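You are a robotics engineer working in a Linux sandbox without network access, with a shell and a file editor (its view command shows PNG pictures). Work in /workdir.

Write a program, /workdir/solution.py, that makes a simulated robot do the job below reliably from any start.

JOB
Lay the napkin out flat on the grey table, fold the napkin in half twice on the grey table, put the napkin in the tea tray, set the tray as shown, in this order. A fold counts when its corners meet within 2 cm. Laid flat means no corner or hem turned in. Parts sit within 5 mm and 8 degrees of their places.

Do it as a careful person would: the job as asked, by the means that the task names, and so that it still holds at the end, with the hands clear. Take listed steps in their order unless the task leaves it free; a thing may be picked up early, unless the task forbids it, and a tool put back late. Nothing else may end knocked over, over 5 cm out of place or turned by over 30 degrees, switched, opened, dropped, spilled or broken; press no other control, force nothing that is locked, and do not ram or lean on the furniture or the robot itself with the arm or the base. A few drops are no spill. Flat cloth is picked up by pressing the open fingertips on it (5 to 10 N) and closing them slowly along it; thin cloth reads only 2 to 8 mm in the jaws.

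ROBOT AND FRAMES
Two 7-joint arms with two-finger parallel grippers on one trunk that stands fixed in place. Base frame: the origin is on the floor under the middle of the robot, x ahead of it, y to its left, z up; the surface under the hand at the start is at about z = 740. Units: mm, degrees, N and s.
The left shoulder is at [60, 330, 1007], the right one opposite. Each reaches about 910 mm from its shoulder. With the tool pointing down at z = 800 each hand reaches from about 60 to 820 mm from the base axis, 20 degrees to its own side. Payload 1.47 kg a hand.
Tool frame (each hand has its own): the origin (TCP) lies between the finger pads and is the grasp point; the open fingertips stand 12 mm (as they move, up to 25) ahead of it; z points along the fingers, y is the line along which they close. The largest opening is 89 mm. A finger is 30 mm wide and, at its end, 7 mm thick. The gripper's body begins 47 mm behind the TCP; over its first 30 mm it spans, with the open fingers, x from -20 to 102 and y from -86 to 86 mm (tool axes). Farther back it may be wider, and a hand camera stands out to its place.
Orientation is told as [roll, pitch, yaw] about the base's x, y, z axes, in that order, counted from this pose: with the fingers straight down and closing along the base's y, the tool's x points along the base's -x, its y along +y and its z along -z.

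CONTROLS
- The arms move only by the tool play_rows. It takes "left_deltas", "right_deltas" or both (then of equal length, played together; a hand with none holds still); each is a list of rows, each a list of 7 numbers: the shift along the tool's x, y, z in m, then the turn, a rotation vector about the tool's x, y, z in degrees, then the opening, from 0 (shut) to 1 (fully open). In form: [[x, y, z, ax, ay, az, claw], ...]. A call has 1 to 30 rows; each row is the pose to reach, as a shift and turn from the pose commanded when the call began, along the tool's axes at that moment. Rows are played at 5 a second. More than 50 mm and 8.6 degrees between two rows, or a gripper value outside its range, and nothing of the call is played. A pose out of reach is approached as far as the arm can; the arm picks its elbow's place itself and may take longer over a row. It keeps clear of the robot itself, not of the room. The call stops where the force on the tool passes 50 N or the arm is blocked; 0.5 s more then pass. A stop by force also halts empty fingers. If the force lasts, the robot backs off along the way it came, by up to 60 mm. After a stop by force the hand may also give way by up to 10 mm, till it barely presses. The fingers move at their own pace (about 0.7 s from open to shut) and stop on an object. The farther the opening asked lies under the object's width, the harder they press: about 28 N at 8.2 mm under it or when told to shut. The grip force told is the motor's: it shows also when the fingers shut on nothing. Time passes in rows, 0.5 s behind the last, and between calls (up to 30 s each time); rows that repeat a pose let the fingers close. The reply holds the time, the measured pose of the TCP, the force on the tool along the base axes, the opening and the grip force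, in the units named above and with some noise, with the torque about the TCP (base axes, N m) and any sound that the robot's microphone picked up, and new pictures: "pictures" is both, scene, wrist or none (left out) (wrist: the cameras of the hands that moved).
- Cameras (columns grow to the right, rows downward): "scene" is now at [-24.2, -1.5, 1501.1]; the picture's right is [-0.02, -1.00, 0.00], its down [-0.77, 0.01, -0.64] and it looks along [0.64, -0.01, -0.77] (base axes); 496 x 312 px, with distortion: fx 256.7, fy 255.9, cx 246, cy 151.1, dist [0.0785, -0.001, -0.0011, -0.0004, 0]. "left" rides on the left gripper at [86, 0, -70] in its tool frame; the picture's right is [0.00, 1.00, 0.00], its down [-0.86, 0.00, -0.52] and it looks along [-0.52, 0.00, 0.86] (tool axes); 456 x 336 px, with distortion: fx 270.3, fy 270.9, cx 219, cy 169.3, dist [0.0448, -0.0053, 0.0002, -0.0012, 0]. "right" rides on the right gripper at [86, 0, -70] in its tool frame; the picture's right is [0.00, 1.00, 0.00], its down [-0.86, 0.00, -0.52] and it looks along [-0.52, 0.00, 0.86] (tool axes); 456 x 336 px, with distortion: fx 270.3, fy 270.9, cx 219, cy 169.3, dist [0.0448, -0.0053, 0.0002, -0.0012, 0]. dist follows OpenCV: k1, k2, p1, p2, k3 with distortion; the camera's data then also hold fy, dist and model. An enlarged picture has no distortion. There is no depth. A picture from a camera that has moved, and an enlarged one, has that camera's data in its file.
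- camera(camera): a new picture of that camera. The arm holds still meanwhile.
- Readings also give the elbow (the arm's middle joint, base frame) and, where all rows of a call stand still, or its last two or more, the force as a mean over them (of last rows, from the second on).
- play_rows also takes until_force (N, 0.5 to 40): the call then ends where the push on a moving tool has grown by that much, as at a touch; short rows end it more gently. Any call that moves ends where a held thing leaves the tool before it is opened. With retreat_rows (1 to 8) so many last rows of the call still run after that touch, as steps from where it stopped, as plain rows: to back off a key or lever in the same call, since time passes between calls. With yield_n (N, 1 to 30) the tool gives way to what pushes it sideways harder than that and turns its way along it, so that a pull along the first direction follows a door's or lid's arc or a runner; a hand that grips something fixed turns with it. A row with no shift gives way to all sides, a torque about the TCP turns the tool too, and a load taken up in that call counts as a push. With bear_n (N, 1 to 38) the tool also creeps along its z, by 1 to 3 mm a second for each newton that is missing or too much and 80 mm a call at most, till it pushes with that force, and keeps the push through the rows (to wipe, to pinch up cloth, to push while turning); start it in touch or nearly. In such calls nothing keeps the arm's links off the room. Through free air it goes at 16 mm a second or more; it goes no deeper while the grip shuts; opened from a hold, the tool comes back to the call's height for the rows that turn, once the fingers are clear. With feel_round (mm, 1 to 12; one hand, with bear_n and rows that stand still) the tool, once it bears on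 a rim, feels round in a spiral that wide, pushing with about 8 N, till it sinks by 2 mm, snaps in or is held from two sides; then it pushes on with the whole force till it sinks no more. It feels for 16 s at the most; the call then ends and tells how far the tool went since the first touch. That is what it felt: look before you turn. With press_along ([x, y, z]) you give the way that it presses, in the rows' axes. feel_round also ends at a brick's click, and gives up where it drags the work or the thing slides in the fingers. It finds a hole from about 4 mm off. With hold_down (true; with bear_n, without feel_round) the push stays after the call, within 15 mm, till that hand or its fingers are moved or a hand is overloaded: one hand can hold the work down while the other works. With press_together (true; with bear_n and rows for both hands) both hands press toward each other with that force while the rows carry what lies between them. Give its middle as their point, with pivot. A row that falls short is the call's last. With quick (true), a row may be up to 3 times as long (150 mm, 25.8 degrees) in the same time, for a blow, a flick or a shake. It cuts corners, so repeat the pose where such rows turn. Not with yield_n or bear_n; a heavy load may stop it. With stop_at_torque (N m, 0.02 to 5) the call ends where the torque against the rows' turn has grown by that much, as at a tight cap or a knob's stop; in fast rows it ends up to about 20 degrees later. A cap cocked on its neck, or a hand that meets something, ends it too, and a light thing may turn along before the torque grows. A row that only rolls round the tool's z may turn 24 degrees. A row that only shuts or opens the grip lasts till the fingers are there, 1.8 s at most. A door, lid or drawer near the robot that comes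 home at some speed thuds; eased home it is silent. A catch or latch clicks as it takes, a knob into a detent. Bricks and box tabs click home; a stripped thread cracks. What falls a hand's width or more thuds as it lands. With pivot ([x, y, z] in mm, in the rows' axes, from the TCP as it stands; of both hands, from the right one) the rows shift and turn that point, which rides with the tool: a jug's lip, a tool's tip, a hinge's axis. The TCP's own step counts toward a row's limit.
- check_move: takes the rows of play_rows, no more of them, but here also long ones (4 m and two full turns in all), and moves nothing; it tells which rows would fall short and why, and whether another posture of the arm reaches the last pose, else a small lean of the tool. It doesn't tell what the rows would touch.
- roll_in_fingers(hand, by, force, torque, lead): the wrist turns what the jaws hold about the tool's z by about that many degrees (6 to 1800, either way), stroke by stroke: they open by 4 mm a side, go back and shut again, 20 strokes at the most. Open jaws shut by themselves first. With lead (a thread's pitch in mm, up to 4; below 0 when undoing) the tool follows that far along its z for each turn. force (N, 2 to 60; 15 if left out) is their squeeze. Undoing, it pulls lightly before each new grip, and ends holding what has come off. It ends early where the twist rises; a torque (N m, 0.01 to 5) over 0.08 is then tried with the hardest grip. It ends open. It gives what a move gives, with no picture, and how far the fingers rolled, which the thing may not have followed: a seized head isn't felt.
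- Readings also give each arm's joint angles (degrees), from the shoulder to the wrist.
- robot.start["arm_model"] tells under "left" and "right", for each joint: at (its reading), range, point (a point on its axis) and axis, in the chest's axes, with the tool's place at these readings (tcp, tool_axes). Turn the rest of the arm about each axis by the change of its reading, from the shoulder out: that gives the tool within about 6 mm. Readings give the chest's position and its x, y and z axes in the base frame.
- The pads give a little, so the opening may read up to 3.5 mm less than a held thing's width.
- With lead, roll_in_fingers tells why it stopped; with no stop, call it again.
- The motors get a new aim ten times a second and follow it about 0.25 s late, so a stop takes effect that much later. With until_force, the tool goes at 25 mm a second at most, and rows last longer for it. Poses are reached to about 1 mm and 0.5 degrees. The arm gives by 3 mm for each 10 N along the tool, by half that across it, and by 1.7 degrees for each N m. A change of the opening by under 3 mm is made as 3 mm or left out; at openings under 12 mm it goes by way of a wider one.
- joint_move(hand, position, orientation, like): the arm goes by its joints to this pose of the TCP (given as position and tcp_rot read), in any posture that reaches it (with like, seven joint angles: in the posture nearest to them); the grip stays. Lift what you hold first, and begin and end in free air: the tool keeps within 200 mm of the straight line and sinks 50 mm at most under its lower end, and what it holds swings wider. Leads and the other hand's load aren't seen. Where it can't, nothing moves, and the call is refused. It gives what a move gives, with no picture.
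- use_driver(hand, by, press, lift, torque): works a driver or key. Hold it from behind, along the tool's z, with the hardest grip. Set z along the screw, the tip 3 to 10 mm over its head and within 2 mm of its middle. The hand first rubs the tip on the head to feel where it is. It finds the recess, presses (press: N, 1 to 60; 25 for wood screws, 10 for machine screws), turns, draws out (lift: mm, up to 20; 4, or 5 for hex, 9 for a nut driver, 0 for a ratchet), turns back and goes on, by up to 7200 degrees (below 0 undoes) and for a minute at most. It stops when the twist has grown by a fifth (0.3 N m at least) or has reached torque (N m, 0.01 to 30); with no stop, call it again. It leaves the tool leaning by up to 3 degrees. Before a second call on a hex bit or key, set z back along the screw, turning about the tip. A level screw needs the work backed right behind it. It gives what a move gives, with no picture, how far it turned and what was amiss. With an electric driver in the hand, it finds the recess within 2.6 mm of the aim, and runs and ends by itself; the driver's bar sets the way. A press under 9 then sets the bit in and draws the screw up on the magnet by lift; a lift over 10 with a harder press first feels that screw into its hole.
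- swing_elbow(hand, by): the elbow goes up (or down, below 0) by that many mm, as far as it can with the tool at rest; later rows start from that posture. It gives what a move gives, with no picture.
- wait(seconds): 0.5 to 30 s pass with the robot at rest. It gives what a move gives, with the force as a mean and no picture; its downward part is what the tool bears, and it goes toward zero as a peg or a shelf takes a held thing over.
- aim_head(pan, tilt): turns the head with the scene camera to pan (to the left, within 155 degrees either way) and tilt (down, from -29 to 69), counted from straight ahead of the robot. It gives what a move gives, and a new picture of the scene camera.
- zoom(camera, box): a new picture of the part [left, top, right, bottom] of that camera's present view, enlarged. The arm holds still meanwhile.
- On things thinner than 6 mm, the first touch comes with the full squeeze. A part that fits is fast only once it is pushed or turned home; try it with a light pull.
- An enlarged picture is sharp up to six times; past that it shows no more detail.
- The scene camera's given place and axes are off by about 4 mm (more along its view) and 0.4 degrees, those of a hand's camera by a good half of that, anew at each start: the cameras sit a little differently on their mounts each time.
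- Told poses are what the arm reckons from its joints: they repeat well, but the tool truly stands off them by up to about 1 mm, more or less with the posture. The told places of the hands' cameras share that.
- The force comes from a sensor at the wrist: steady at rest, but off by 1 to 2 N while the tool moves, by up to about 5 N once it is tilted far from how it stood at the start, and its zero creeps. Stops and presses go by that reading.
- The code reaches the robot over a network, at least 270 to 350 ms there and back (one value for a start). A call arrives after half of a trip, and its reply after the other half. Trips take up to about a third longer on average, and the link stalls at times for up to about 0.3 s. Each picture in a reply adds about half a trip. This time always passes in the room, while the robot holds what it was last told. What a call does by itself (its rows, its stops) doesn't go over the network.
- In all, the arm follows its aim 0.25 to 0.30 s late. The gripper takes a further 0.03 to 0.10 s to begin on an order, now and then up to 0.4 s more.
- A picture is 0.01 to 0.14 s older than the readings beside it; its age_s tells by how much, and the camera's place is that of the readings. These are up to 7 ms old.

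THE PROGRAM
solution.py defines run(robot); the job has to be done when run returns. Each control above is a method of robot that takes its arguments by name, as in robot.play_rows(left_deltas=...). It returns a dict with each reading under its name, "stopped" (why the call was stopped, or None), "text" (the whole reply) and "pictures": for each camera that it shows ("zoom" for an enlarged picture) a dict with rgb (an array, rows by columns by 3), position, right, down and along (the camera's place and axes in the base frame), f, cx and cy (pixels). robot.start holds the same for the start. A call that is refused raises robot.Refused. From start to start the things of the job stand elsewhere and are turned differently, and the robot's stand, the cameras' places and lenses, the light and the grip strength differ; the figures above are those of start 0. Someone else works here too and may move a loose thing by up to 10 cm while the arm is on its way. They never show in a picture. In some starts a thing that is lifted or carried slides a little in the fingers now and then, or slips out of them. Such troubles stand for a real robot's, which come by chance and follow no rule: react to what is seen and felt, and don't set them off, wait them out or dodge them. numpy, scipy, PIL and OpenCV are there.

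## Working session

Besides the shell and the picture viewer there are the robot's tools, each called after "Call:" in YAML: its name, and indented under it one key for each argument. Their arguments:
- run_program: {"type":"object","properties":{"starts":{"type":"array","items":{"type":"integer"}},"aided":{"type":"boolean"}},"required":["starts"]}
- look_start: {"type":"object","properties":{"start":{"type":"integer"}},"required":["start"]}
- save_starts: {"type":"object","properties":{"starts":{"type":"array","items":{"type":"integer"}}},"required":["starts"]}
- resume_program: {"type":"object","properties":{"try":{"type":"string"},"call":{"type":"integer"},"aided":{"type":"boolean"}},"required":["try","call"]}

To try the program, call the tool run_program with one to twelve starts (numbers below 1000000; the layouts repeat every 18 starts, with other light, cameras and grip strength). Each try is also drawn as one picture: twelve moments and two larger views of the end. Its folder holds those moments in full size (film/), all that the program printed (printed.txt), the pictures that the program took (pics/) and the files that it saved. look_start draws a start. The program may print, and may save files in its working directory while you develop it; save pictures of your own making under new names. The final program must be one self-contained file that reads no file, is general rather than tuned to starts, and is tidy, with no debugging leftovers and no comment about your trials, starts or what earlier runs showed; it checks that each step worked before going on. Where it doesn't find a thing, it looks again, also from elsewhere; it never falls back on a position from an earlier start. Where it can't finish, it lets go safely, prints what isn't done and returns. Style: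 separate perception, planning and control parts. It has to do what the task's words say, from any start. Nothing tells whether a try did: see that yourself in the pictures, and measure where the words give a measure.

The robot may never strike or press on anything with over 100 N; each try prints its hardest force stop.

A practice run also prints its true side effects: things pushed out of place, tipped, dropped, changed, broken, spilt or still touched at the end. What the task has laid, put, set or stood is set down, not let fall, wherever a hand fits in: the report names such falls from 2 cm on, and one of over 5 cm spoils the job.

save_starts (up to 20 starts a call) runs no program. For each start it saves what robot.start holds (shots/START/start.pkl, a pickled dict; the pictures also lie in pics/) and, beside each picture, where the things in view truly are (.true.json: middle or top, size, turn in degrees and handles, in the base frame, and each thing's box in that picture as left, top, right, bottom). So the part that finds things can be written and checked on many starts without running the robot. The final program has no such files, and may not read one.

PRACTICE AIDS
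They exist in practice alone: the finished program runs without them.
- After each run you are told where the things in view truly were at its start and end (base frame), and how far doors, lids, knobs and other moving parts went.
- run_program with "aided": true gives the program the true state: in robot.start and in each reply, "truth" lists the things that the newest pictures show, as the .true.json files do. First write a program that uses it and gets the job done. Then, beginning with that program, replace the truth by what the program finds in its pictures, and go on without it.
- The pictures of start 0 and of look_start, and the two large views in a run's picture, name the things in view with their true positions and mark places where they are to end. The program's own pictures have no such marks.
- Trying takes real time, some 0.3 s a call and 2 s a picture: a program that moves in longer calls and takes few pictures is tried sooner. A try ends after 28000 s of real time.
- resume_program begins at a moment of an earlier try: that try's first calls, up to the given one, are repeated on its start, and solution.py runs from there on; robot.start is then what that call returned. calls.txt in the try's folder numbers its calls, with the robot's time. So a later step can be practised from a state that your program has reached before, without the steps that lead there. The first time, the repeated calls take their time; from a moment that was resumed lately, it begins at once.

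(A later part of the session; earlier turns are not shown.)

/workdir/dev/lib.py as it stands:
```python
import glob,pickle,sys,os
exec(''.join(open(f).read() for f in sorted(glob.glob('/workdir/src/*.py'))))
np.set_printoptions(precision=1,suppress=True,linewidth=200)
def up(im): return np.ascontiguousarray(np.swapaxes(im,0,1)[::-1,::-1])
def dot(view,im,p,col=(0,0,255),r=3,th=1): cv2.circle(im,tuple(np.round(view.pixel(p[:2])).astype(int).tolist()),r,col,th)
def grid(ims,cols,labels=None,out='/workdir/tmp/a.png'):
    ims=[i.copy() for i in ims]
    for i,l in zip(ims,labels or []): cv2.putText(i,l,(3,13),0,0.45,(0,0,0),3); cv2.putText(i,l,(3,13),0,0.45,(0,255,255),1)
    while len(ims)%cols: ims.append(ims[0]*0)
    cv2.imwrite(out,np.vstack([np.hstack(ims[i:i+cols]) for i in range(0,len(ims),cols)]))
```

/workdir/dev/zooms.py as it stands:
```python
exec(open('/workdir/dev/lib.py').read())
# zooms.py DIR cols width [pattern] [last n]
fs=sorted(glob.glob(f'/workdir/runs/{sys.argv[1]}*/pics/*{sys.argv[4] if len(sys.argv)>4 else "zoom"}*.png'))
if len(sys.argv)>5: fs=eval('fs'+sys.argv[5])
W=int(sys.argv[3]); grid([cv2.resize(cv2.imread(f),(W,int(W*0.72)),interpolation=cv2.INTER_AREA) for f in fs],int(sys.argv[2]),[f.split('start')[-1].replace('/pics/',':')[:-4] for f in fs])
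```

```bash
cd /workdir && cat src/52_tray_steps.py; cat dev/e_full.py dev/e_tray.py dev/hooks.py dev/mk.sh dev/sum.sh dev/logs.sh
```

```text
# ----------------------------------------------------------------------------
# Steps: the tea set
# ----------------------------------------------------------------------------

SETTING = ((SAUCER, 1), (SAUCER, -1), (BEAKER, 1), (BEAKER, -1), (CADDY, 0))  # parts and their rings, in order
STANDS_ON = {SAUCER: WIDE_RING, BEAKER: SAUCER._replace(level=TRAY_FLOOR + SAUCER.height), CADDY: SMALL_RING}
GRIP_HEIGHT = 32.0   # of the fingertips over the table, on a beaker or the caddy
CARRY_HEIGHT = 80.0  # of a carried part's foot
ON_PLACE = 2.6       # how far off its place a part may be seen


class TrayWork:
    """Finds the tray and sets the parts on it, with the right hand."""

    def __init__(self, arms, room):
        self.arms, self.room = arms, room
        self.grey = self.tray = None
        self.parts = {}                  # for each kind, where such parts were last seen
        self.goals = {}                  # for each part and ring, the place measured for it

    def picture(self):
        return self.arms.picture("right")

    def survey(self, wanted, name):
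        """Looks over the table, from one place after another, until wanted gives something."""
        near = self.room.near
        for y in (-300, -520, -80, 140):
            self.arms.swing("right", camera_at(over_table([near + 140, y], 520), azimuth([300, y + 300]) * 0.8))
            picture = self.picture()
            self.grey = table_grey(picture, near) if self.grey is None else self.grey
            self.tray = find_tray(picture, self.grey, near) or self.tray
            self.parts = {kind: [place for place in find_circles(picture, self.grey, kind, picture["position"][:2], 420)
                                 if place[0] > near] for kind in (SAUCER, BEAKER)}
            self.parts[CADDY] = find_copper(picture, self.grey, near)
            found = wanted()
            if found:
                return found
        raise Failed(f"no {name} is to be seen")

    def find_tray(self):
        self.tray = None
        return self.survey(lambda: self.tray, "tray")

    def loose(self, kind, ring):
        """The parts of that kind that are not on another ring, the nearest to this one first."""
        taken = [self.tray.ring(k) for other, k in SETTING[:SETTING.index((kind, ring))] if other is kind]
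        return sorted((place for place in self.parts[kind] if all(distance(place, t) > 20 for t in taken)),
                      key=lambda place: distance(place, self.tray.ring(ring)))

    def calibrate(self):
        """Sees the small ring with the hand turned two ways: the difference tells how the camera sits."""
        ring, pictures, places = self.find_tray().ring(0), [], []
        for turn in (-25, 65):
            self.arms.go("right", camera_at(over_table(ring, 250), headings_at(ring)[0] + turn))
            pictures.append(self.picture())
            places += find_circles(pictures[-1], self.grey, SMALL_RING, ring, 15)[:1]
        if len(places) < 2:
            raise Failed("the small ring is not where the tray was seen")
        self.arms.calibrate("right", pictures, places)

    def locate(self, kind, place):
        """Looks closely at the part near a place. Gives the part and the picture from above it."""
        for _ in range(2):
            pose = view_from_above(place)
            self.arms.go("right", pose)
            picture = self.picture()
            if kind is CADDY:
                self.arms.go("right", tcp_at(over_table(place, 140), pose[3], pose[4:6] * 0.1 + lean_to_reach(
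                    "right", over_table(place, 120)), FULL_OPEN))
                part = find_caddy([picture, self.picture()], place)
            else:
                part = next(map(Part, find_circles(picture, self.grey, kind, place, 45)), None)
            if part is None:
                break
            if distance(part.place, place) < 20:
                return part, picture
            place = part.place
        raise Failed(f"the {kind.name} is not where it was seen")

    def shut_on(self, kind, pose):
        width = 2 * kind.radius
        self.arms.go("right", *[opened(pose, width + change) for change in (8, 3, -2, -9, -9, -9)])
        if not -5 < self.arms.width("right") - width < 4:
            raise Failed(f"the {kind.name} is not in the fingers")

    def pick(self, kind, place, heading, lean, play):
        """Takes an upright part. Gives the most by which its foot may lie under the fingertips."""
        def above(height):
            return opened(holding(kind, place, height, heading, lean), 2 * kind.radius + play)

        self.arms.go("right", above(110), above(24 if kind is SAUCER else 74))
        met = self.arms.creep("right", above(-8 if kind is SAUCER else GRIP_HEIGHT))
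        pose = self.arms.pose("right")
        if kind is SAUCER and met and pose[2] < above(10)[2]:
            pose = shifted(self.arms.measured("right"), [0, 0, 1.5 + play / 4])
        elif met:
            raise Failed(f"a finger met something beside the {kind.name}")
        self.shut_on(kind, pose)
        return pose[2] - above(0)[2]

    def set_down(self, kind, pose):
        """Lowers the held part towards the pose until it rests, and lets go of it."""
        if not self.arms.creep("right", pose):
            raise Failed(f"the {kind.name} met no ground")
        pose = self.arms.measured("right")
        self.arms.go("right", *[opened(pose, 2 * kind.radius + change) for change in (-2, 3, 9, 9)])
        back = -55 * axes_of(pose)[:, 2] if np.hypot(*pose[4:6]) > 25 else np.zeros(3)
        pose = opened(shifted(pose, back), 2 * kind.radius + 9)
        self.arms.go("right", pose, shifted(pose, [0, 0, TABLE + 130 - pose[2]]), step=25)

    def stand_up(self, caddy):
        """Takes the fallen caddy from its lid's side and stands it on the free table. Tells where."""
        def grasp(point, heading, lean, opening):
            return tcp_at(point - 12 * tool_axes(heading, lean * unit(heading))[:, 2], heading, lean * unit(heading), opening)

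        heading, lean, width = azimuth(caddy.axis), -min(caddy.tilt, 30), 2 * CADDY.radius
        point = caddy.centre + 6 * caddy.axis
        pose = grasp(point, heading, lean, width + 18)
        back = -axes_of(pose)[:, 2]
        self.arms.go("right", shifted(pose, 45 * back + [0, 0, 70]), shifted(pose, 45 * back))
        if self.arms.creep("right", pose):
            raise Failed("a finger met something beside the caddy")
        self.shut_on(CADDY, pose)
        spot = np.array([self.room.near + 150, max(self.room.right + 60, 40)])
        facing, lifted = headings_at(spot)[0], grasp(point + [0, 0, 70], heading, lean, width - 9)
        high, low, down = (grasp(over_table(spot, height), facing, lean + caddy.tilt, width - 9) for height in (100, 48, 24))
        self.arms.go("right", lifted, high, low, step=35, turn=6)
        self.set_down(CADDY, down)
        return spot

    def aim(self, kind, ring):
        """Looks down on the ring, or the saucer, that the part is to stand on. Tells its middle."""
        for _ in range(2):
            place = self.tray.ring(ring)
            pose = view_from_above(place)
            self.arms.go("right", shifted(pose, [*-25 * unit(pose[3]), 0]))
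            for centre in find_circles(self.picture(), self.grey, STANDS_ON[kind], place, 30, 0.45):
                return centre
            self.find_tray()
        raise Failed(f"the place for the {kind.name} is not to be seen")

    def carry(self, kind, part, picture, ring, goal):
        """Takes an upright part to the goal on its ring and sets it down. Tells the goal as last seen."""
        facing = (self.tray.row + 90) % 180 - 90
        lean = 1.15 * np.linalg.norm(lean_to_reach("right", over_table(goal, CARRY_HEIGHT + GRIP_HEIGHT)))
        if distance(part.place, goal) < 20:
            heading, play = facing, 10
        else:
            others = [place for places in self.parts.values() for place in places if distance(place, part.place) > 35]
            ground = partial(ground_heights, picture, self.grey)
            heading, play = grasp_heading(kind, part.place, lean, others, ground), 16
        depth = self.pick(kind, part.place, heading, lean, play)

        def held(place, foot, heading=facing):
            return opened(holding(kind, place, foot + depth, heading, lean), 2 * kind.radius - 9)

        self.arms.go("right", held(part.place, CARRY_HEIGHT, heading), held(goal, CARRY_HEIGHT), step=35, turn=7)
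        if not find_circles(self.picture(), self.grey, STANDS_ON[kind], goal, 7, 0.35):
            goal = self.aim(kind, ring)
        self.arms.go("right", held(goal, CARRY_HEIGHT), held(goal, 22), step=30)
        self.set_down(kind, held(goal, -14))
        return goal

    def set_part(self, kind, ring):
        """Brings a part to its ring, and corrects it until it is seen to sit there."""
        place = self.survey(lambda: self.loose(kind, ring), kind.name)[0]
        goal = self.goals.get((kind, ring)) if distance(place, self.tray.ring(ring)) < 25 else None
        goal = self.aim(kind, ring) if goal is None else goal
        for _ in range(5):
            self.goals[kind, ring] = goal
            part, picture = self.locate(kind, place)
            if part.tilt > 8:
                place = self.stand_up(part)
            elif distance(part.place, goal) < ON_PLACE:
                return
            else:
                place = goal = self.carry(kind, part, picture, ring, goal)
        raise Failed(f"the {kind.name} does not sit in its place")
def look_tray(a,tray):
    a.go('right',camera_at(over_table(tray.bed-[30,0],300),0)); p=a.picture('right'); rel(a,'stowed'); gaps(a,'3'); log('off',np.array(truth(a,'napkin')[0]['centre'][:2])-tray.bed)
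    pickle.dump(dict(pic=p,truth=a.readings.get('truth')),open(f'look_{a.n:03d}.pkl','wb'))
_go=Arms.go
def go(a,h,*poses,**k):
    if h=='right' and k.get('step')==15 and len(poses)==5: zoom(a,a.pose('right')[:3]-[0,0,80]); log('HANG',(tc(a)-a.pose('right')[:3]+[0,0,25]).astype(int).tolist())
    return _go(a,h,*poses,**k)
Arms.go=go
@guarded
def run(robot):
    global ALONG
    ALONG=[51,66][start_no()%2]
    a=Arms(robot); w=NapkinWork(a); w.find(); log('room',np.round(w.room),np.round(true_room(a)))
    w.flatten(); C=tc(a); log('FLAT',a.n,np.round(np.linalg.norm(C-np.roll(C,-1,0),axis=1)),C[:,2]-740)
    w.calibrate(); log('cal',a.camera_error['left'],w.sheet.centre-tc(a).mean(0)[:2])
    try: w.fold_once()
    finally: gaps(a,'1')
    try: w.fold_again()
    finally: gaps(a,'2')
    log('left edge',w.room.left-true_room(a).left)
    a.park('left'); t=TrayWork(a,w.room); tray=t.find_tray(); a.park('right')
    a.scene=a.call('camera',camera='scene')['pictures']['scene']
    w.lift_pack(); w.hand_over(); w.lay_in(tray); a.park('left')
    look_tray(a,tray)
@guarded
def run(robot):
    a=Arms(robot); room=true_room(a); a.swing('left',PARKED['left']); w=TrayWork(a,room)
    w.calibrate(); log('cal',w.camera_error)
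    for kind,k in SETTING:
        for i in range(3):
            try: w.set_part(kind,k); break
            except Failed as e:
                log('FAIL',a.n,e); a.go('right',opened(a.pose('right'),80)); a.rise(['right'],90)
    w.find_tray()
    tr=[t for t in a.readings['truth'] if t['name']=='tea tray' and 'centre' in t][0]; T=Tray(np.array(tr['centre'][:2]),tr['yaw']+90)
    log('END',[(n,round(min(distance(c[:2],T.ring(k)) for k in (-1,0,1)),1),c[2],t) for n,c,t in parts(a)])
# ---- development hooks ----
import pickle,time
np.set_printoptions(precision=1,suppress=True,linewidth=200)
LOG=open('log.txt','a')
def log(*a): print(*a,file=LOG,flush=True)
_call=Arms.call
def call(s,c,**k):
    s.n=getattr(s,'n',0)+1
    r=_call(s,c,**k)
    if r.get('stopped') and 'as much as was asked' not in r['stopped']: log('STOPPED',s.n,r['stopped'])
    for l in r['text'].split('\n'):
        if 'reach' in l or 'sound' in l or 'heard' in l: log('NOTE',s.n,l[:170])
    return r
Arms.call=call
def truth(a,name): return [t for t in a.readings.get('truth',[]) if t['name']==name]
def tc(a):
    t=truth(a,'napkin'); return np.array(t[0]['own_corners']) if t else np.zeros((4,3))
def rel(a,tag):
    t=truth(a,'napkin')
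    log(tag,'n',getattr(a,'n',0),'t',a.readings['time'],*([(tc(a)-[0,0,740]).astype(int).tolist(),t[0]['lies_open'],t[0]['top_z']] if t else []),'w',a.width('left'),a.width('right'))
def show(a,h,tag=''):
    st=a.readings; log(tag,h,'n',getattr(a,'n',0),a.measured(h),'F',st[h+'_ft_force'],'w',a.width(h),'j',np.round(st[h+'_joint angles']).astype(int).tolist())
_look=NapkinWork.look
def look(s,*a,**k):
    _look(s,*a,**k); rel(s.arms,'look'); S=s.sheet; c=s.cloth
    log('sheet',S.centre,S.size,round(S.angle,1),round(S.worst_gap,1),round(max(S.bluntness),1),c.whole,S.white_side)
    pickle.dump(dict(pic=c.view.picture,truth=s.arms.readings.get('truth')),open(f'look_{s.arms.n:03d}.pkl','wb'))
NapkinWork.look=look
def after(cls,name):
    f=getattr(cls,name)
    def g(s,*a,**k):
        r=f(s,*a,**k); rel(s.arms,name+(' '+str(r) if isinstance(r,(bool,np.bool_)) else '')); return r
    setattr(cls,name,g)
def true_lane(a):
    ys=[t['centre'][1]+(175 if t['name'] in('cup board',) else 168 if t['name']=='tea tray' else 30) for t in a.readings['truth'] if 'centre' in t and t['name'] not in('napkin','tea tray leaflet')]
    return max(max(ys)+28+147,70)
def guarded(f):
    def run(robot):
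        import traceback
        try: f(robot)
        except Exception: log(traceback.format_exc()[-600:]); print('EXC')
    return run
def start_no():
    import os
    return int(os.getcwd().split('start')[-1])
def gaps(a,tag=''):
    C=tc(a); D=np.linalg.norm(C[:,None]-C[None],axis=2)
    if D.max()<100: log('GAPS'+tag,round(D.max(),1),(C-C[C[:,2].argmin()]).astype(int).tolist()); return
    D[np.eye(4)>0]=999; o=np.argsort(-C[:,1]); lo=[i for i in (0,3)]
    log('GAPS'+tag,D.min(1)[[o[0],o[-1]]],[(C[i]-C[D[i].argmin()]).astype(int).tolist() for i in lo])
def true_room(a):
    T=truth(a,'grey table')[0]['top']; near=T[0]-339.5
    return Room(near,min(near+385,850),true_lane(a)-147,T[1]+600)
def parts(a):
    T=a.readings.get('truth',[]); tr=[t for t in T if t['name']=='tea tray' and 'centre' in t]
    return [(t['name'].split()[-1][0],[int(v) for v in t['centre']],t['tilt']) for t in T if t['name'] in('red saucer','green tea beaker','copper tea caddy')]
def traced(cls,name,fmt=lambda r:''):
    f=getattr(cls,name)
    def g(s,*a,**k):
        r=f(s,*a,**k); log(name,'n',s.arms.n,'t',s.arms.readings['time'],*[x.name for x in a if isinstance(x,Kind)],fmt(r),'w',s.arms.width('right')); return r
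    setattr(cls,name,g)
traced(TrayWork,'locate',lambda r:f'{r[0].centre} {r[0].tilt:.0f}')
traced(TrayWork,'pick',lambda r:round(r,1)); traced(TrayWork,'carry',str); traced(TrayWork,'stand_up'); traced(TrayWork,'set_part'); traced(TrayWork,'survey',str)
_pic=Arms.picture
def pic(s,c):
    p=_pic(s,c); pickle.dump(dict(pic=p,truth=s.readings.get('truth')),open(f'pic_{s.n:03d}.pkl','wb')); return p
Arms.picture=pic
for m in ('scoop','lift_pack','hand_over','lay_in'): after(NapkinWork,m)
_ov=overlength
OV=[]
def overlength(p,place,sheet,inward):
    r=_ov(p,place,sheet,inward); OV.append(r); return r
_un=NapkinWork.unevenness
def true_asym(s,grips):
    C=tc(s.arms); out=[]
    for h in HANDS:
        q=s.arms.measured(h)[:2]; c=C[np.argsort(np.linalg.norm(C[:,:2]-q,axis=1))[:2]]; d=(c[:,:2]-q)@s.sheet.normals[0]
        out.append(d.sum()+(np.sign(d)*(c[:,2]-741)*0.3).sum())
    return np.array(out)
def un(s,grips):
    OV.clear(); r=_un(s,grips); T=true_asym(s,grips)
    log('ASYM',s.arms.n,'true',T.round(),'seen',[o if o is None else round(o) for o in OV],'w',s.arms.width('left'),s.arms.width('right')); return r
NapkinWork.unevenness=un
def zoom(a,centre,half=130):
    p=a.scene; c=project(p,np.array(centre,float)); d=np.linalg.norm(np.array(centre)-p['position']); r=half*p['f']/d
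    a.call('zoom',camera='scene',box=[int(max(c[0]-1.4*r,0)),int(max(c[1]-r,0)),int(min(c[0]+1.4*r,495)),int(min(c[1]+r,311))])
    log('zoom',a.n,(tc(a)-[0,0,740]).astype(int).tolist())
#!/bin/bash
cd /workdir; cat src/*.py dev/hooks.py dev/e1.py > solution.py; python3 -m py_compile solution.py; date
bash /workdir/dev/logs.sh $1 "${2:-^ASYM|^GAPS|^HANG|Failed|Slipped|Error|NOTE|^FLAT}" 135 | grep -v "raise " | tr '\n' ';' | sed 's/;==/\n==/g; s/  */ /g; s/ w [0-9. ]*;/;/g; s/\. / /g; s/\.\]/]/g' | cut -c1-600
#!/bin/bash
# logs.sh RUN pattern [width]
cd /workdir; for d in $(ls -d runs/$1* | sort -t t -k3 -n); do echo "== ${d##*start}"; grep -E "$2" $d/log.txt | cut -c1-${3:-150} | sed 's/, /,/g'; done
```

```bash
cd /workdir && python3 dev/zooms.py 051 4 330; ls runs | grep 051; grep -E "^sheet|^look" runs/051_start179/log.txt | cut -c1-150 | sed 's/, /,/g' | head -150 | awk '/^sheet/{printf "%s\n", $0} /^look/{printf "%s %s ", $2,$3}' | cut -c1-100
```

```text
051_start162
051_start163
051_start164
051_start165
051_start166
051_start167
051_start170
051_start172
051_start175
051_start177
051_start178
051_start179
n 5 sheet [499.3 302.8] [190.  205.6] 33.4 56.2 26.5 True 0
n 11 sheet [438.5  84.8] [199.1 293.8] 12.5 71.0 42.5 True 0
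n 17 sheet [509.4 284.2] [271.5 285.7] 15.4 29.9 23.6 True 0
n 25 sheet [375.3 123.1] [290. 266.] 24.1 51.8 32.2 True 2
n 31 sheet [374.9 118.7] [286.2 264. ] 24.9 46.1 36.3 True 0
n 37 sheet [434.3  79.9] [288.4 272.4] -0.8 36.9 28.2 True 2
n 43 sheet [441.7 325. ] [285.3 290.4] 2.8 36.5 32.2 True 2
n 49 sheet [441.3 347.9] [285.9 243.2] 0.2 37.3 32.3 True 2
n 57 sheet [439.6 101.1] [286.3 292. ] 1.0 39.2 28.0 True 2
n 63 sheet [414.8  67.3] [289.7 289.9] 1.5 36.9 30.6 True 2
n 69 sheet [399.2  72.1] [293.1 286.4] -1.8 38.2 31.5 False 2
n 75 sheet [374.3  75.3] [252.9 286.9] -0.3 10.5 10.9 True 2
n 81 sheet [417.2  76.7] [293.8 286.3] 0.2 37.3 29.6 True 2
n 87 sheet [441.4 325.3] [289. 293.] -0.1 36.8 30.2 True 2
n 93 sheet [441.  346.7] [289.  244.9] -0.1 36.8 31.3 True 2
n 101 sheet [438.1 100.6] [289.8 292.3] 0.1 38.5 29.2 True 2
n 108 sheet [452.5 115.1] [267. 271.] 1.4 19.3 30.7 True 2
n 114 sheet [400.5  86.7] [281.4 267.6] 3.5 22.0 31.0 True 2
n 120 sheet [371.3  75.6] [238.9 270.7] 1.7 12.0 2.5 True 2
n 128 sheet [410.5  78. ] [291.1 277.9] 2.4 29.2 29.4 False 2
n 134 sheet [440.1 328.3] [282.2 288.1] -0.4 29.1 33.3 False 2
n 140 sheet [440.7 348.8] [282.6 239.6] -0.4 29.7 32.5 True 2
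n 148 sheet [438.6 102.4] [283.8 290.2] -0.5 31.6 33.3 True 2
n 156 sheet [402.3 279.8] [284.2 288.7] -17.0 29.1 29.5 True 2
n 164 sheet [371. 113.] [290.8 275.5] 21.3 54.0 38.5 True 2
n 170 sheet [368.4 102.4] [262.7 275.5] 16.4 43.3 27.1 True 2
n 176 sheet [425.2  75.9] [291.5 282.1] -0.3 33.6 32.5 True 2
n 182 sheet [441.8 326.5] [285.1 291.7] 0.2 33.3 30.1 True 2
n 188 sheet [441.2 347.8] [285.6 243.1] -0.6 33.5 31.1 True 2
n 196 sheet [438.6 101.3] [285.9 291.6] 0.5 34.4 30.6 True 2
n 202 sheet [466.  78.] [290.2 288.7] 1.2 34.8 30.1 True 2
n 208 sheet [401.8  79.2] [293.4 286.1] 1.0 36.1 32.1 False 2
n 214 sheet [374.2  75.8] [253.  286.4] 0.2 8.6 9.1 True 2
n 220 sheet [417.9  76.4] [293.2 287. ] 0.5 35.8 30.7 True 2
n 226 sheet [441.4 325.8] [288.9 293.1] 0.0 36.1 30.1 False 2
n 232 sheet [440.1 346.9] [288.8 244.4] -0.2 36.0 29.3 True 2
n 240 sheet [439.4 101.8] [288.  292.4] 0.6 35.4 30.2 True 2
n 247 sheet [431.5 109.5] [282.1 282. ] -0.0 38.5 28.6 True 2
n 253 sheet [397.6  83.6] [288.6 283.3] 1.7 38.0 29.0 False 2
n 259 sheet [373.  76.] [248.7 281.9] -0.3 9.7 9.9 True 2
n 265 sheet [416.5  75.4] [294.1 282.5] -0.2 38.5 29.5 True 2
n 271 sheet [440.9 326.1] [286.2 292.2] -0.2 38.3 30.0 True 2
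n 277 sheet [438.9 346.9] [287.9 242.5] 0.1 39.0 29.8 True 2
n 285 sheet [438.9 103. ] [288.1 292.4] 0.5 38.8 28.3 True 2
n 291 sheet [495.7 284.2] [287.8 291.8] 11.8 38.5 29.2 True 2
n 299 sheet [382.9 112.8] [290.4 284.7] 16.9 45.1 29.1 True 2
n 305 sheet [368.4  87.9] [248.7 287. ] 6.0 19.7 11.5 True 2
n 311 sheet [417.5  76. ] [292.7 286.9] 1.7 38.3 29.2 True 2
n 317 sheet [441.1 326.1] [287.9 293.6] 0.6 37.8 28.9 True 2
n 323 sheet [441.  346.8] [288.3 245.9] 0.3 38.3 30.0 True 2
n 331 sheet [438.9 101.1] [289.  293.3] 0.3 38.8 28.6 True 2
n 339 sheet [424.3  55.2] [290.5 290.7] 7.6 38.5 27.5 False 2
n 345 sheet [401.6  69.7] [294.  287.3] -1.7 39.3 28.3 False 2
n 351 sheet [374.7  74. ] [255.  286.9] -1.5 13.4 10.7 True 2
n 357 sheet [416.5  76.5] [294.6 285.3] -3.2 37.6 29.1 True 2
n 363 sheet [438.6 324.9] [290.6 294.3] -1.3 38.4 29.2 True 2
n 369 sheet [439.8 346.2] [291.  246.1] -0.1 37.8 29.3 True 2
n 377 sheet [438.3 101.6] [291.  293.6] 0.6 38.8 28.8 True 2
n 384 sheet [444.8 110. ] [273.5 268.7] 1.4 21.1 31.6 True 2
n 390 sheet [398.   78.9] [275.6 268.4] 1.1 21.1 31.3 True 2
n 396 sheet [369.6  71.1] [237.3 270.1] -0.2 12.6 2.8 True 2
n 402 sheet [411.7  78.7] [291.1 279.2] 1.6 8.2 2.9 True 2
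n 408 sheet [440.4 327.7] [284. 289.] -0.0 7.9 3.5 False 2
n 414 sheet [441.1 348.4] [282.6 239.4] -0.3 4.8 3.5 True 2
n 422 sheet [438.8 104.2] [285.1 291.1] -0.2 5.0 3.9 True 2
n 424 sheet [438.  103.2] [285.3 290.9] -0.1 5.6 3.8 True 2
n 426 sheet [438.4 104. ] [284.7 290.7] -0.2 5.3 3.2 True 2
n 428 sheet [438.2 104.1] [284.9 290.7] -0.2 5.1 3.9 True 2
n 441 sheet [391.8  76.2] [144.1 293.1] -0.2 10.6 8.5 True 2
n 447 sheet [363.2 336.5] [142.9 291.9] 0.4 6.7 4.9 True 2
n 456 sheet [366.  262.3] [148.2 146.9] 1.3 2.6 2.5 True 0
n 467 sheet [405.4 391.5] [149.1 145. ] 44.5 3.3 2.8 True 0
```

View /workdir/tmp/a.png

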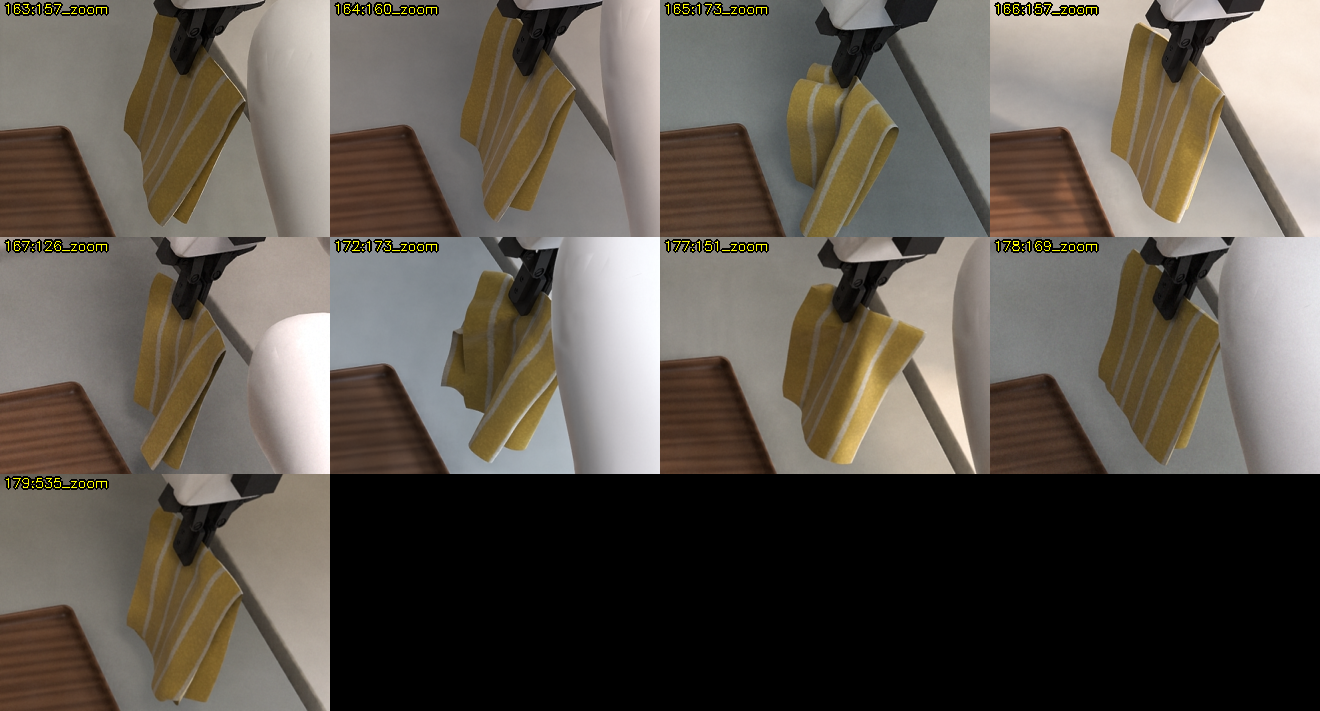

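```bash
cd /workdir && cat dev/at.py dev/looks.py dev/mont.py; grep -E "^look" runs/051_start179/log.txt | sed -n '9,14p;16,20p' | cut -c1-150 | sed 's/, /,/g'
```

```text
exec(open('/workdir/dev/lib.py').read())
import re
# at.py cols scale RUN:START:TAG[:back] ...   the look before a log tag
ims=[];L=[]
for a in sys.argv[3:]:
    r,s,tag,*b=a.split(':'); d=f'/workdir/runs/{r}_start{s}'; t=open(d+'/log.txt').read(); t=t[:t.index('\n'+tag)] if tag!='END' else t
    fs=sorted(glob.glob(d+'/look_*.pkl')); n=int(re.findall(r'look n (\d+)',t)[-1]) if tag!='END' else int(fs[-1][-7:-4]); f=fs[fs.index(d+f'/look_{n:03d}.pkl')-int(b[0] if b else 0)]
    D=pickle.load(open(f,'rb')); p=D['pic']; T=[t for t in D['truth'] or [] if t['name']=='napkin']; sc=float(sys.argv[2])
    c=T[0]['centre'] if T else find_cloth(TopView(p,p['position'],380,fingers=True)).centre
    v=TopView(p,c,190,sc); im=up(v.rgb[:,:,::-1].copy())
    for k,q in enumerate(T[0]['own_corners'] if T else []):
        u=(len(im)-1-v.pixel(q[:2])[::-1]).round().astype(int).tolist(); cv2.circle(im,u,3,(0,0,255),1); cv2.putText(im,f'{k}:{int(q[2]-740)}',(u[0]+5,u[1]),0,0.35,(255,0,0),1)
    ims.append(im); L.append(f'{s} {tag} {f[-7:-4]}')
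grid(ims,int(sys.argv[1]),L)
exec(open('/workdir/dev/lib.py').read())
# looks.py RUN index(es) cols size
run=sys.argv[1]; idx=eval(sys.argv[2]); cols=int(sys.argv[3]); sc=float(sys.argv[4]) if len(sys.argv)>4 else 1.5
ims=[];L=[]
for d in sorted([d for r in run.split(',') for d in glob.glob(f'/workdir/runs/{r}*')],key=lambda d:int(d.split('start')[-1])):
    fs=sorted(glob.glob(d+'/look_*.pkl'))
    for i in (range(len(fs)) if idx is None else idx):
        if not -len(fs)<=i<len(fs): continue
        D=pickle.load(open(fs[i],'rb')); p=D['pic']; v=TopView(p,np.array(p["position"])+[30,0,0],230,sc); im=v.rgb[:,:,::-1].copy()
        im=up(im)
        for t in D['truth'] or []:
            if t['name']=='napkin':
                for k,q in enumerate(t['own_corners']):
                    u=(len(im)-1-v.pixel(q[:2])[::-1]).round().astype(int).tolist(); cv2.circle(im,u,3,(0,0,255),1); cv2.putText(im,f'{k}:{int(q[2]-740)}',(u[0]+5,u[1]),0,0.35,(255,0,0),1)
        ims.append(im); L.append(d.split('start')[-1]+' '+fs[i][-7:-4])
grid(ims,cols,L)
import sys,cv2,numpy as np,os
# usage: mont.py out cols scale files...
out,cols,sc=sys.argv[1],int(sys.argv[2]),float(sys.argv[3]); fs=sys.argv[4:]
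ims=[]
for f in fs:
    im=cv2.imread(f)
    im=cv2.resize(im,None,fx=sc,fy=sc,interpolation=cv2.INTER_CUBIC if sc>1 else cv2.INTER_AREA)
    p=f.split('/'); lab=(p[1].split('_')[-1].replace('start','s')+' ' if len(p)>2 else '')+p[-1][:-4]
    cv2.putText(im,lab,(3,13),0,0.45,(0,0,0),3); cv2.putText(im,lab,(3,13),0,0.45,(0,255,255),1)
    ims.append(im)
h=max(i.shape[0] for i in ims); w=max(i.shape[1] for i in ims)
rows=(len(ims)+cols-1)//cols
G=np.zeros((rows*h,cols*w,3),np.uint8)
for k,i in enumerate(ims): G[k//cols*h:k//cols*h+i.shape[0],k%cols*w:k%cols*w+i.shape[1]]=i
cv2.imwrite(out,G)
look n 57 t 123.5 [[290,249,1],[581,250,1],[585,-44,1],[351,14,1]] 0.96 750.0 w 88.9 88.9
look n 63 t 135.6 [[264,214,1],[555,217,1],[564,-76,1],[323,-24,1]] 0.98 751.0 w 88.9 88.9
look n 69 t 145.5 [[256,226,1],[549,213,1],[540,-78,1],[305,-14,1]] 0.98 750.0 w 88.9 88.9
look n 75 t 155.8 [[252,226,-48],[501,220,1],[500,-71,1],[267,-12,4]] 0.85 745.0 w 88.9 88.9
look n 81 t 167.1 [[267,225,1],[560,222,1],[562,-70,1],[321,-9,1]] 0.98 750.0 w 88.9 88.9
look n 87 t 181.8 [[291,475,0],[586,469,0],[584,176,1],[345,236,1]] 0.98 750.0 w 88.9 88.9
look n 101 t 211.4 [[290,251,1],[581,248,1],[583,-47,1],[347,15,1]] 0.98 748.0 w 88.9 88.9
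look n 108 t 227.9 [[326,255,1],[604,262,1],[590,-12,1],[357,25,1]] 0.86 751.0 w 88.4 88.9
look n 114 t 238.6 [[258,217,1],[535,250,1],[552,-31,1],[310,-8,1]] 0.89 749.0 w 88.9 88.9
look n 120 t 248.9 [[253,214,-43],[496,229,1],[494,-54,1],[259,-15,-8]] 0.78 747.0 w 88.9 88.9
look n 128 t 262.1 [[259,215,1],[552,234,2],[556,-58,1],[313,-13,1]] 0.96 751.0 w 88.9 88.9
```

```bash
cd /workdir && python3 dev/looks.py 051_start179 "[0,1,2,3,10,11,12,18,19,20,64,65]" 4 1.5
```

```text
(no output)
```

View /workdir/tmp/a.png

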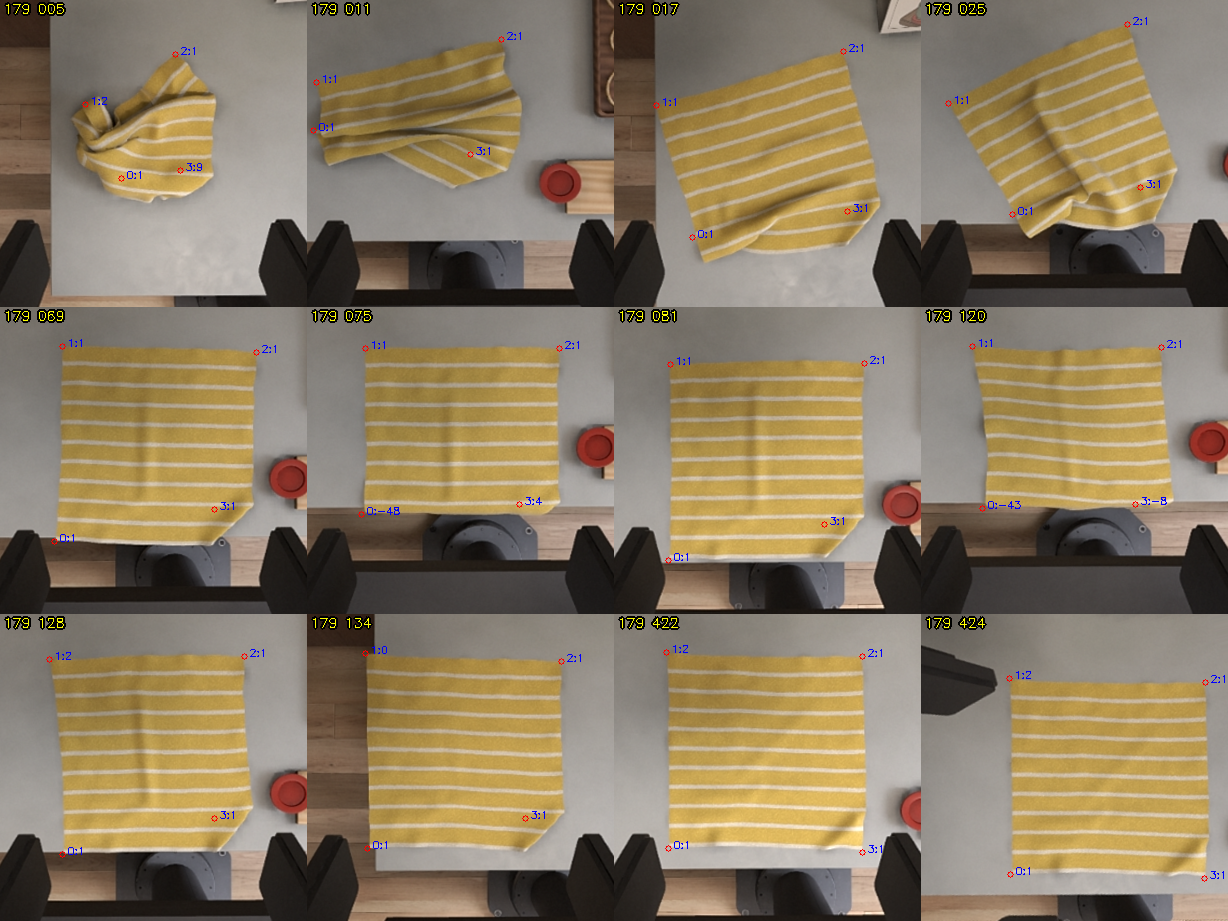

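```bash
cd /workdir && python3 dev/at.py 4 1.2 051:172:FLAT 051:172:GAPS1 051:172:GAPS2 051:172:END 051:177:FLAT 051:177:GAPS1 051:177:GAPS2 051:177:END; grep -hE "^FLAT|^GAPS|^ASYM" runs/051_start17[27]/log.txt | cut -c1-140;  grep -B1 -E "^FLAT|^GAPS[12]" runs/051_start17[27]/log.txt | grep sheet | cut -c1-140
```

```text
FLAT 82 [289. 293. 296. 291.] [7. 1. 1. 1.]
ASYM 94 true [-6.  2.] seen [-1, 6] w 1.9 1.9
GAPS1 [22.7  8. ] [[-21, -7, 5], [0, -8, 0]]
GAPS2 26.2 [[2, -7, 3], [21, -12, 10], [0, 0, 0], [0, -8, 0]]
GAPS3 63.7 [[0, 0, 0], [-38, -1, 0], [22, 20, 4], [7, 6, 11]]
FLAT 62 [294. 294. 287. 281.] [ 1.  1.  1. 11.]
ASYM 74 true [-0.  6.] seen [1, -5] w 1.9 1.9
GAPS1 [ 5.1 15.8] [[-3, -4, 1], [9, 7, 11]]
GAPS2 16.4 [[3, -6, 15], [5, -7, 14], [0, 0, 0], [10, 6, 11]]
GAPS3 21.0 [[10, -5, 1], [0, 0, 0], [19, 4, 8], [13, 2, 0]]
runs/051_start172/log.txt-sheet [486.4  96.1] [293.3 297.5] -0.4 5.0 4.2 True 2
runs/051_start172/log.txt-sheet [440.   71.2] [148.5 298.2] -1.1 5.9 4.1 True 2
runs/051_start172/log.txt-sheet [411.8 160.6] [150.6 149.5] 1.9 5.2 5.5 True 2
runs/051_start177/log.txt-sheet [465.1 137.4] [297.  289.1] 0.6 4.5 5.7 True 2
runs/051_start177/log.txt-sheet [436.8 138.3] [147.4 293.2] -0.5 3.6 2.0 True 2
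runs/051_start177/log.txt-sheet [407.7 310.7] [151.2 150.9] -0.3 5.7 4.2 True 0
```

View /workdir/tmp/a.png

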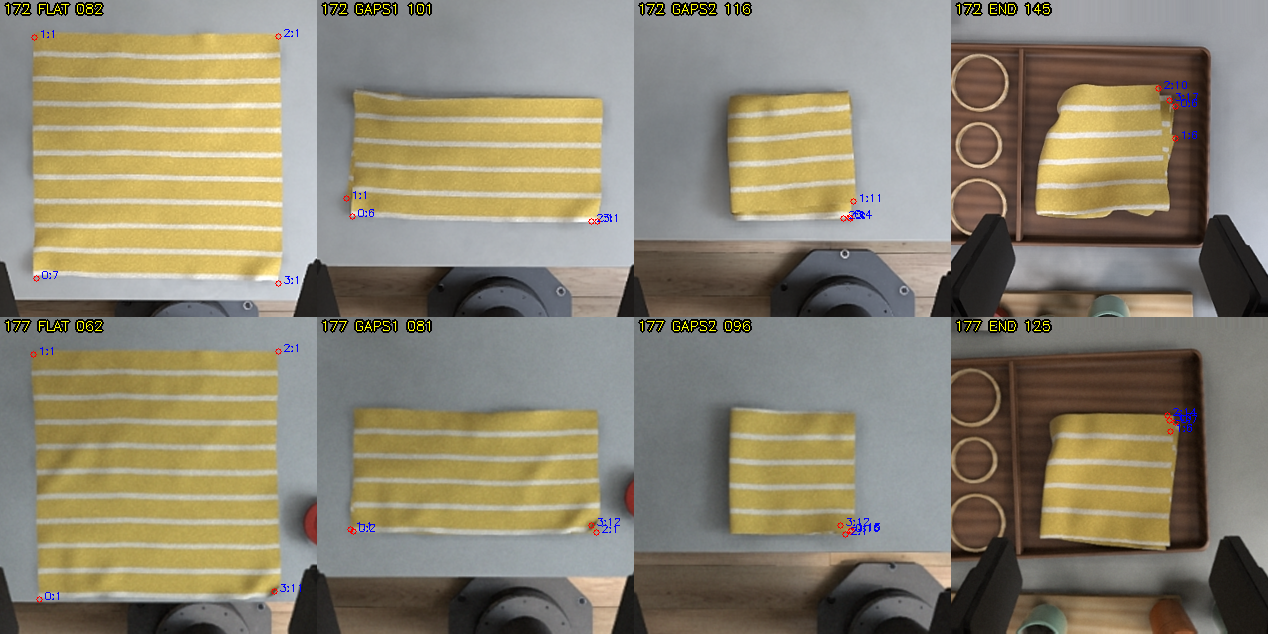

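```bash
cd /workdir && ls runs | cut -d_ -f1 | uniq -c | tail -12 | tr '\n' ' '; echo; for r in 048 049 050 051; do bash dev/sum.sh $r "^ASYM|^GAPS[12]" | cut -c1-200; done
```

```text
      1 040       1 041      12 042      12 043       1 044       1 045      12 046      12 047      12 048       1 049       1 050      12 051 
== 144;ASYM 58 true [-0 3] seen [2,9];GAPS1 [7.5 5.2] [[-4,-4,5],[1,-5,1]]
== 147;ASYM 41 true [-3 0] seen [-2,0];GAPS1 [10.3 9 ] [[0,5,9],[-1,8,4]];GAPS2 9.5 [[-1,0,1],[-1,8,5],[0,0,0],[0,5,1]]
== 148;ASYM 56 true [0 0] seen [-2,15];ASYM 71 true [-0 3] seen [1,17];ASYM 86 true [1 0] seen [-1,15];GAPS1 [267.9 285.3] [[-256,79,0],[-272,86,0]]
== 149;ASYM 42 true [-2 3] seen [-6,6];GAPS1 [20.5 8.1] [[3,-11,17],[1,-8,0]];GAPS2 68.4 [[11,-4,8],[19,47,37],[0,0,0],[2,-8,0]]
== 150;ASYM 56 true [-2 -1] seen [-2,-5];GAPS1 [15 6.2] [[0,-9,12],[1,-6,1]];GAPS2 10.4 [[6,-7,1],[6,-8,3],[0,0,0],[0,-7,0]]
== 151;ASYM 58 true [-3 3] seen [-5,6];GAPS1 [9.4 7.6] [[-4,-8,3],[3,-7,0]];GAPS2 10.4 [[3,-4,1],[6,-8,3],[0,0,0],[1,-8,0]]
== 152;ASYM 62 true [1 5] seen [-1,5];GAPS1 [ 5.4 10.8] [[-2,-4,3],[4,0,10]]
== 153;ASYM 58 true [-1 2] seen [1,3];GAPS1 [7.9 5.4] [[-3,-7,2],[2,-5,0]];GAPS2 8.1 [[0,0,0],[0,-3,4],[1,4,0],[3,-1,0]]
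== 154;ASYM 138 true [2 1] seen [-4,9];ASYM 153 true [1 2] seen [-2,9];GAPS1 [5.2 3.2] [[-1,-5,1],[1,-3,0]];GAPS2 10.0 [[2,-4,7],[1,-6,8],[0,0,0],[0,-4,0]]
== 155;ASYM 56 true [-2 1] seen [2,2];GAPS1 [10.4 5.4] [[-3,-8,6],[2,-5,0]];GAPS2 12.4 [[2,-4,1],[9,-8,3],[0,0,0],[1,-6,0]]
== 157;ASYM 56 true [2 7] seen [2,5];GAPS1 [7 7.3] [[-2,-6,3],[2,-7,0]]
== 161;ASYM 121 true [16 -2] seen [8,-4];ASYM 135 true [2 1] seen [6,-2];GAPS1 [4.1 5.1] [[1,4,0],[0,5,1]];GAPS2 16.8 [[5,-3,15],[3,1,16],[0,0,0],[-1,4,1]];
== 149;GAPS2 48.3 [[7,0,12],[2,23,37],[0,0,0],[1,-8,0]];
== 149;GAPS2 10.0 [[-1,-5,1],[-1,-2,8],[0,0,0],[0,-8,0]];
== 162;ASYM 94 true [-0 1] seen [2,9];GAPS1 [5.4 2.2] [[-2,0,5],[0,-2,1]];GAPS2 4.5 [[-2,0,1],[-1,2,3],[0,0,0],[-1,-2,1]]
== 163;ASYM 80 true [-1 -2] seen [0,1];GAPS1 [4.5 8.7] [[-2,-4,0],[1,-5,7]];GAPS2 9.9 [[2,-9,2],[3,-9,3],[0,0,0],[-1,-6,2]]
== 164;ASYM 82 true [ 0 -1] seen [0,4];GAPS1 [6 8.1] [[-2,-4,4],[1,-8,1]];GAPS2 9.0 [[0,-2,2],[1,-5,5],[0,0,0],[0,-9,0]]
== 165;ASYM 94 true [-3 -3] seen [3,6];GAPS1 [6.4 4.6] [[-2,-1,6],[-1,-2,4]];GAPS2 7.1 [[1,-7,1],[3,-5,2],[0,0,0],[-1,-3,2]]
== 166;ASYM 80 true [1 1] seen [-3,7];GAPS1 [3.2 6.3] [[-1,-3,0],[0,-6,2]];GAPS2 6.2 [[-2,-1,2],[-3,-1,4],[0,0,0],[-1,-6,1]]
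== 167;ASYM 53 true [1 1] seen [-2,3];GAPS1 [16.8 2.4] [[5,0,16],[1,2,1]];GAPS2 11.6 [[-1,0,1],[-2,7,9],[0,0,0],[0,2,0]]
== 170;ASYM 66 true [-2 -0] seen [0,5];GAPS1 [4.7 8.1] [[-3,-2,3],[1,-4,7]];GAPS2 9.6 [[-2,-8,5],[0,-7,6],[0,0,0],[-1,-6,4]]
== 172;ASYM 94 true [-6 2] seen [-1,6];GAPS1 [22.7 8 ] [[-21,-7,5],[0,-8,0]];GAPS2 26.2 [[2,-7,3],[21,-12,10],[0,0,0],[0,-8,0]]
== 175;ASYM 74 true [-0 5] seen [2,16];ASYM 107 true [-1 4] seen [2,14];GAPS1 [2.4 3.2] [[-2,-1,1],[3,-1,0]];GAPS2 7.3 [[1,-2,4],[1,-1,7],[0,0,0],[1,-3,0]]
== 177;ASYM 74 true [-0 6] seen [1,-5];GAPS1 [ 5.1 15.8] [[-3,-4,1],[9,7,11]];GAPS2 16.4 [[3,-6,15],[5,-7,14],[0,0,0],[10,6,11]]
== 178;ASYM 90 true [1 4] seen [5,9];GAPS1 [ 5.7 12.2] [[-1,-4,4],[7,0,10]];GAPS2 10.3 [[0,-3,6],[0,-5,9],[0,0,0],[4,-4,6]]
== 179;ASYM 434 true [2 0] seen [-3,1];GAPS1 [2.4 2 ] [[1,-2,1],[0,-2,0]];GAPS2 8.8 [[3,-6,1],[2,-7,5],[0,0,0],[-1,-4,1]];
```

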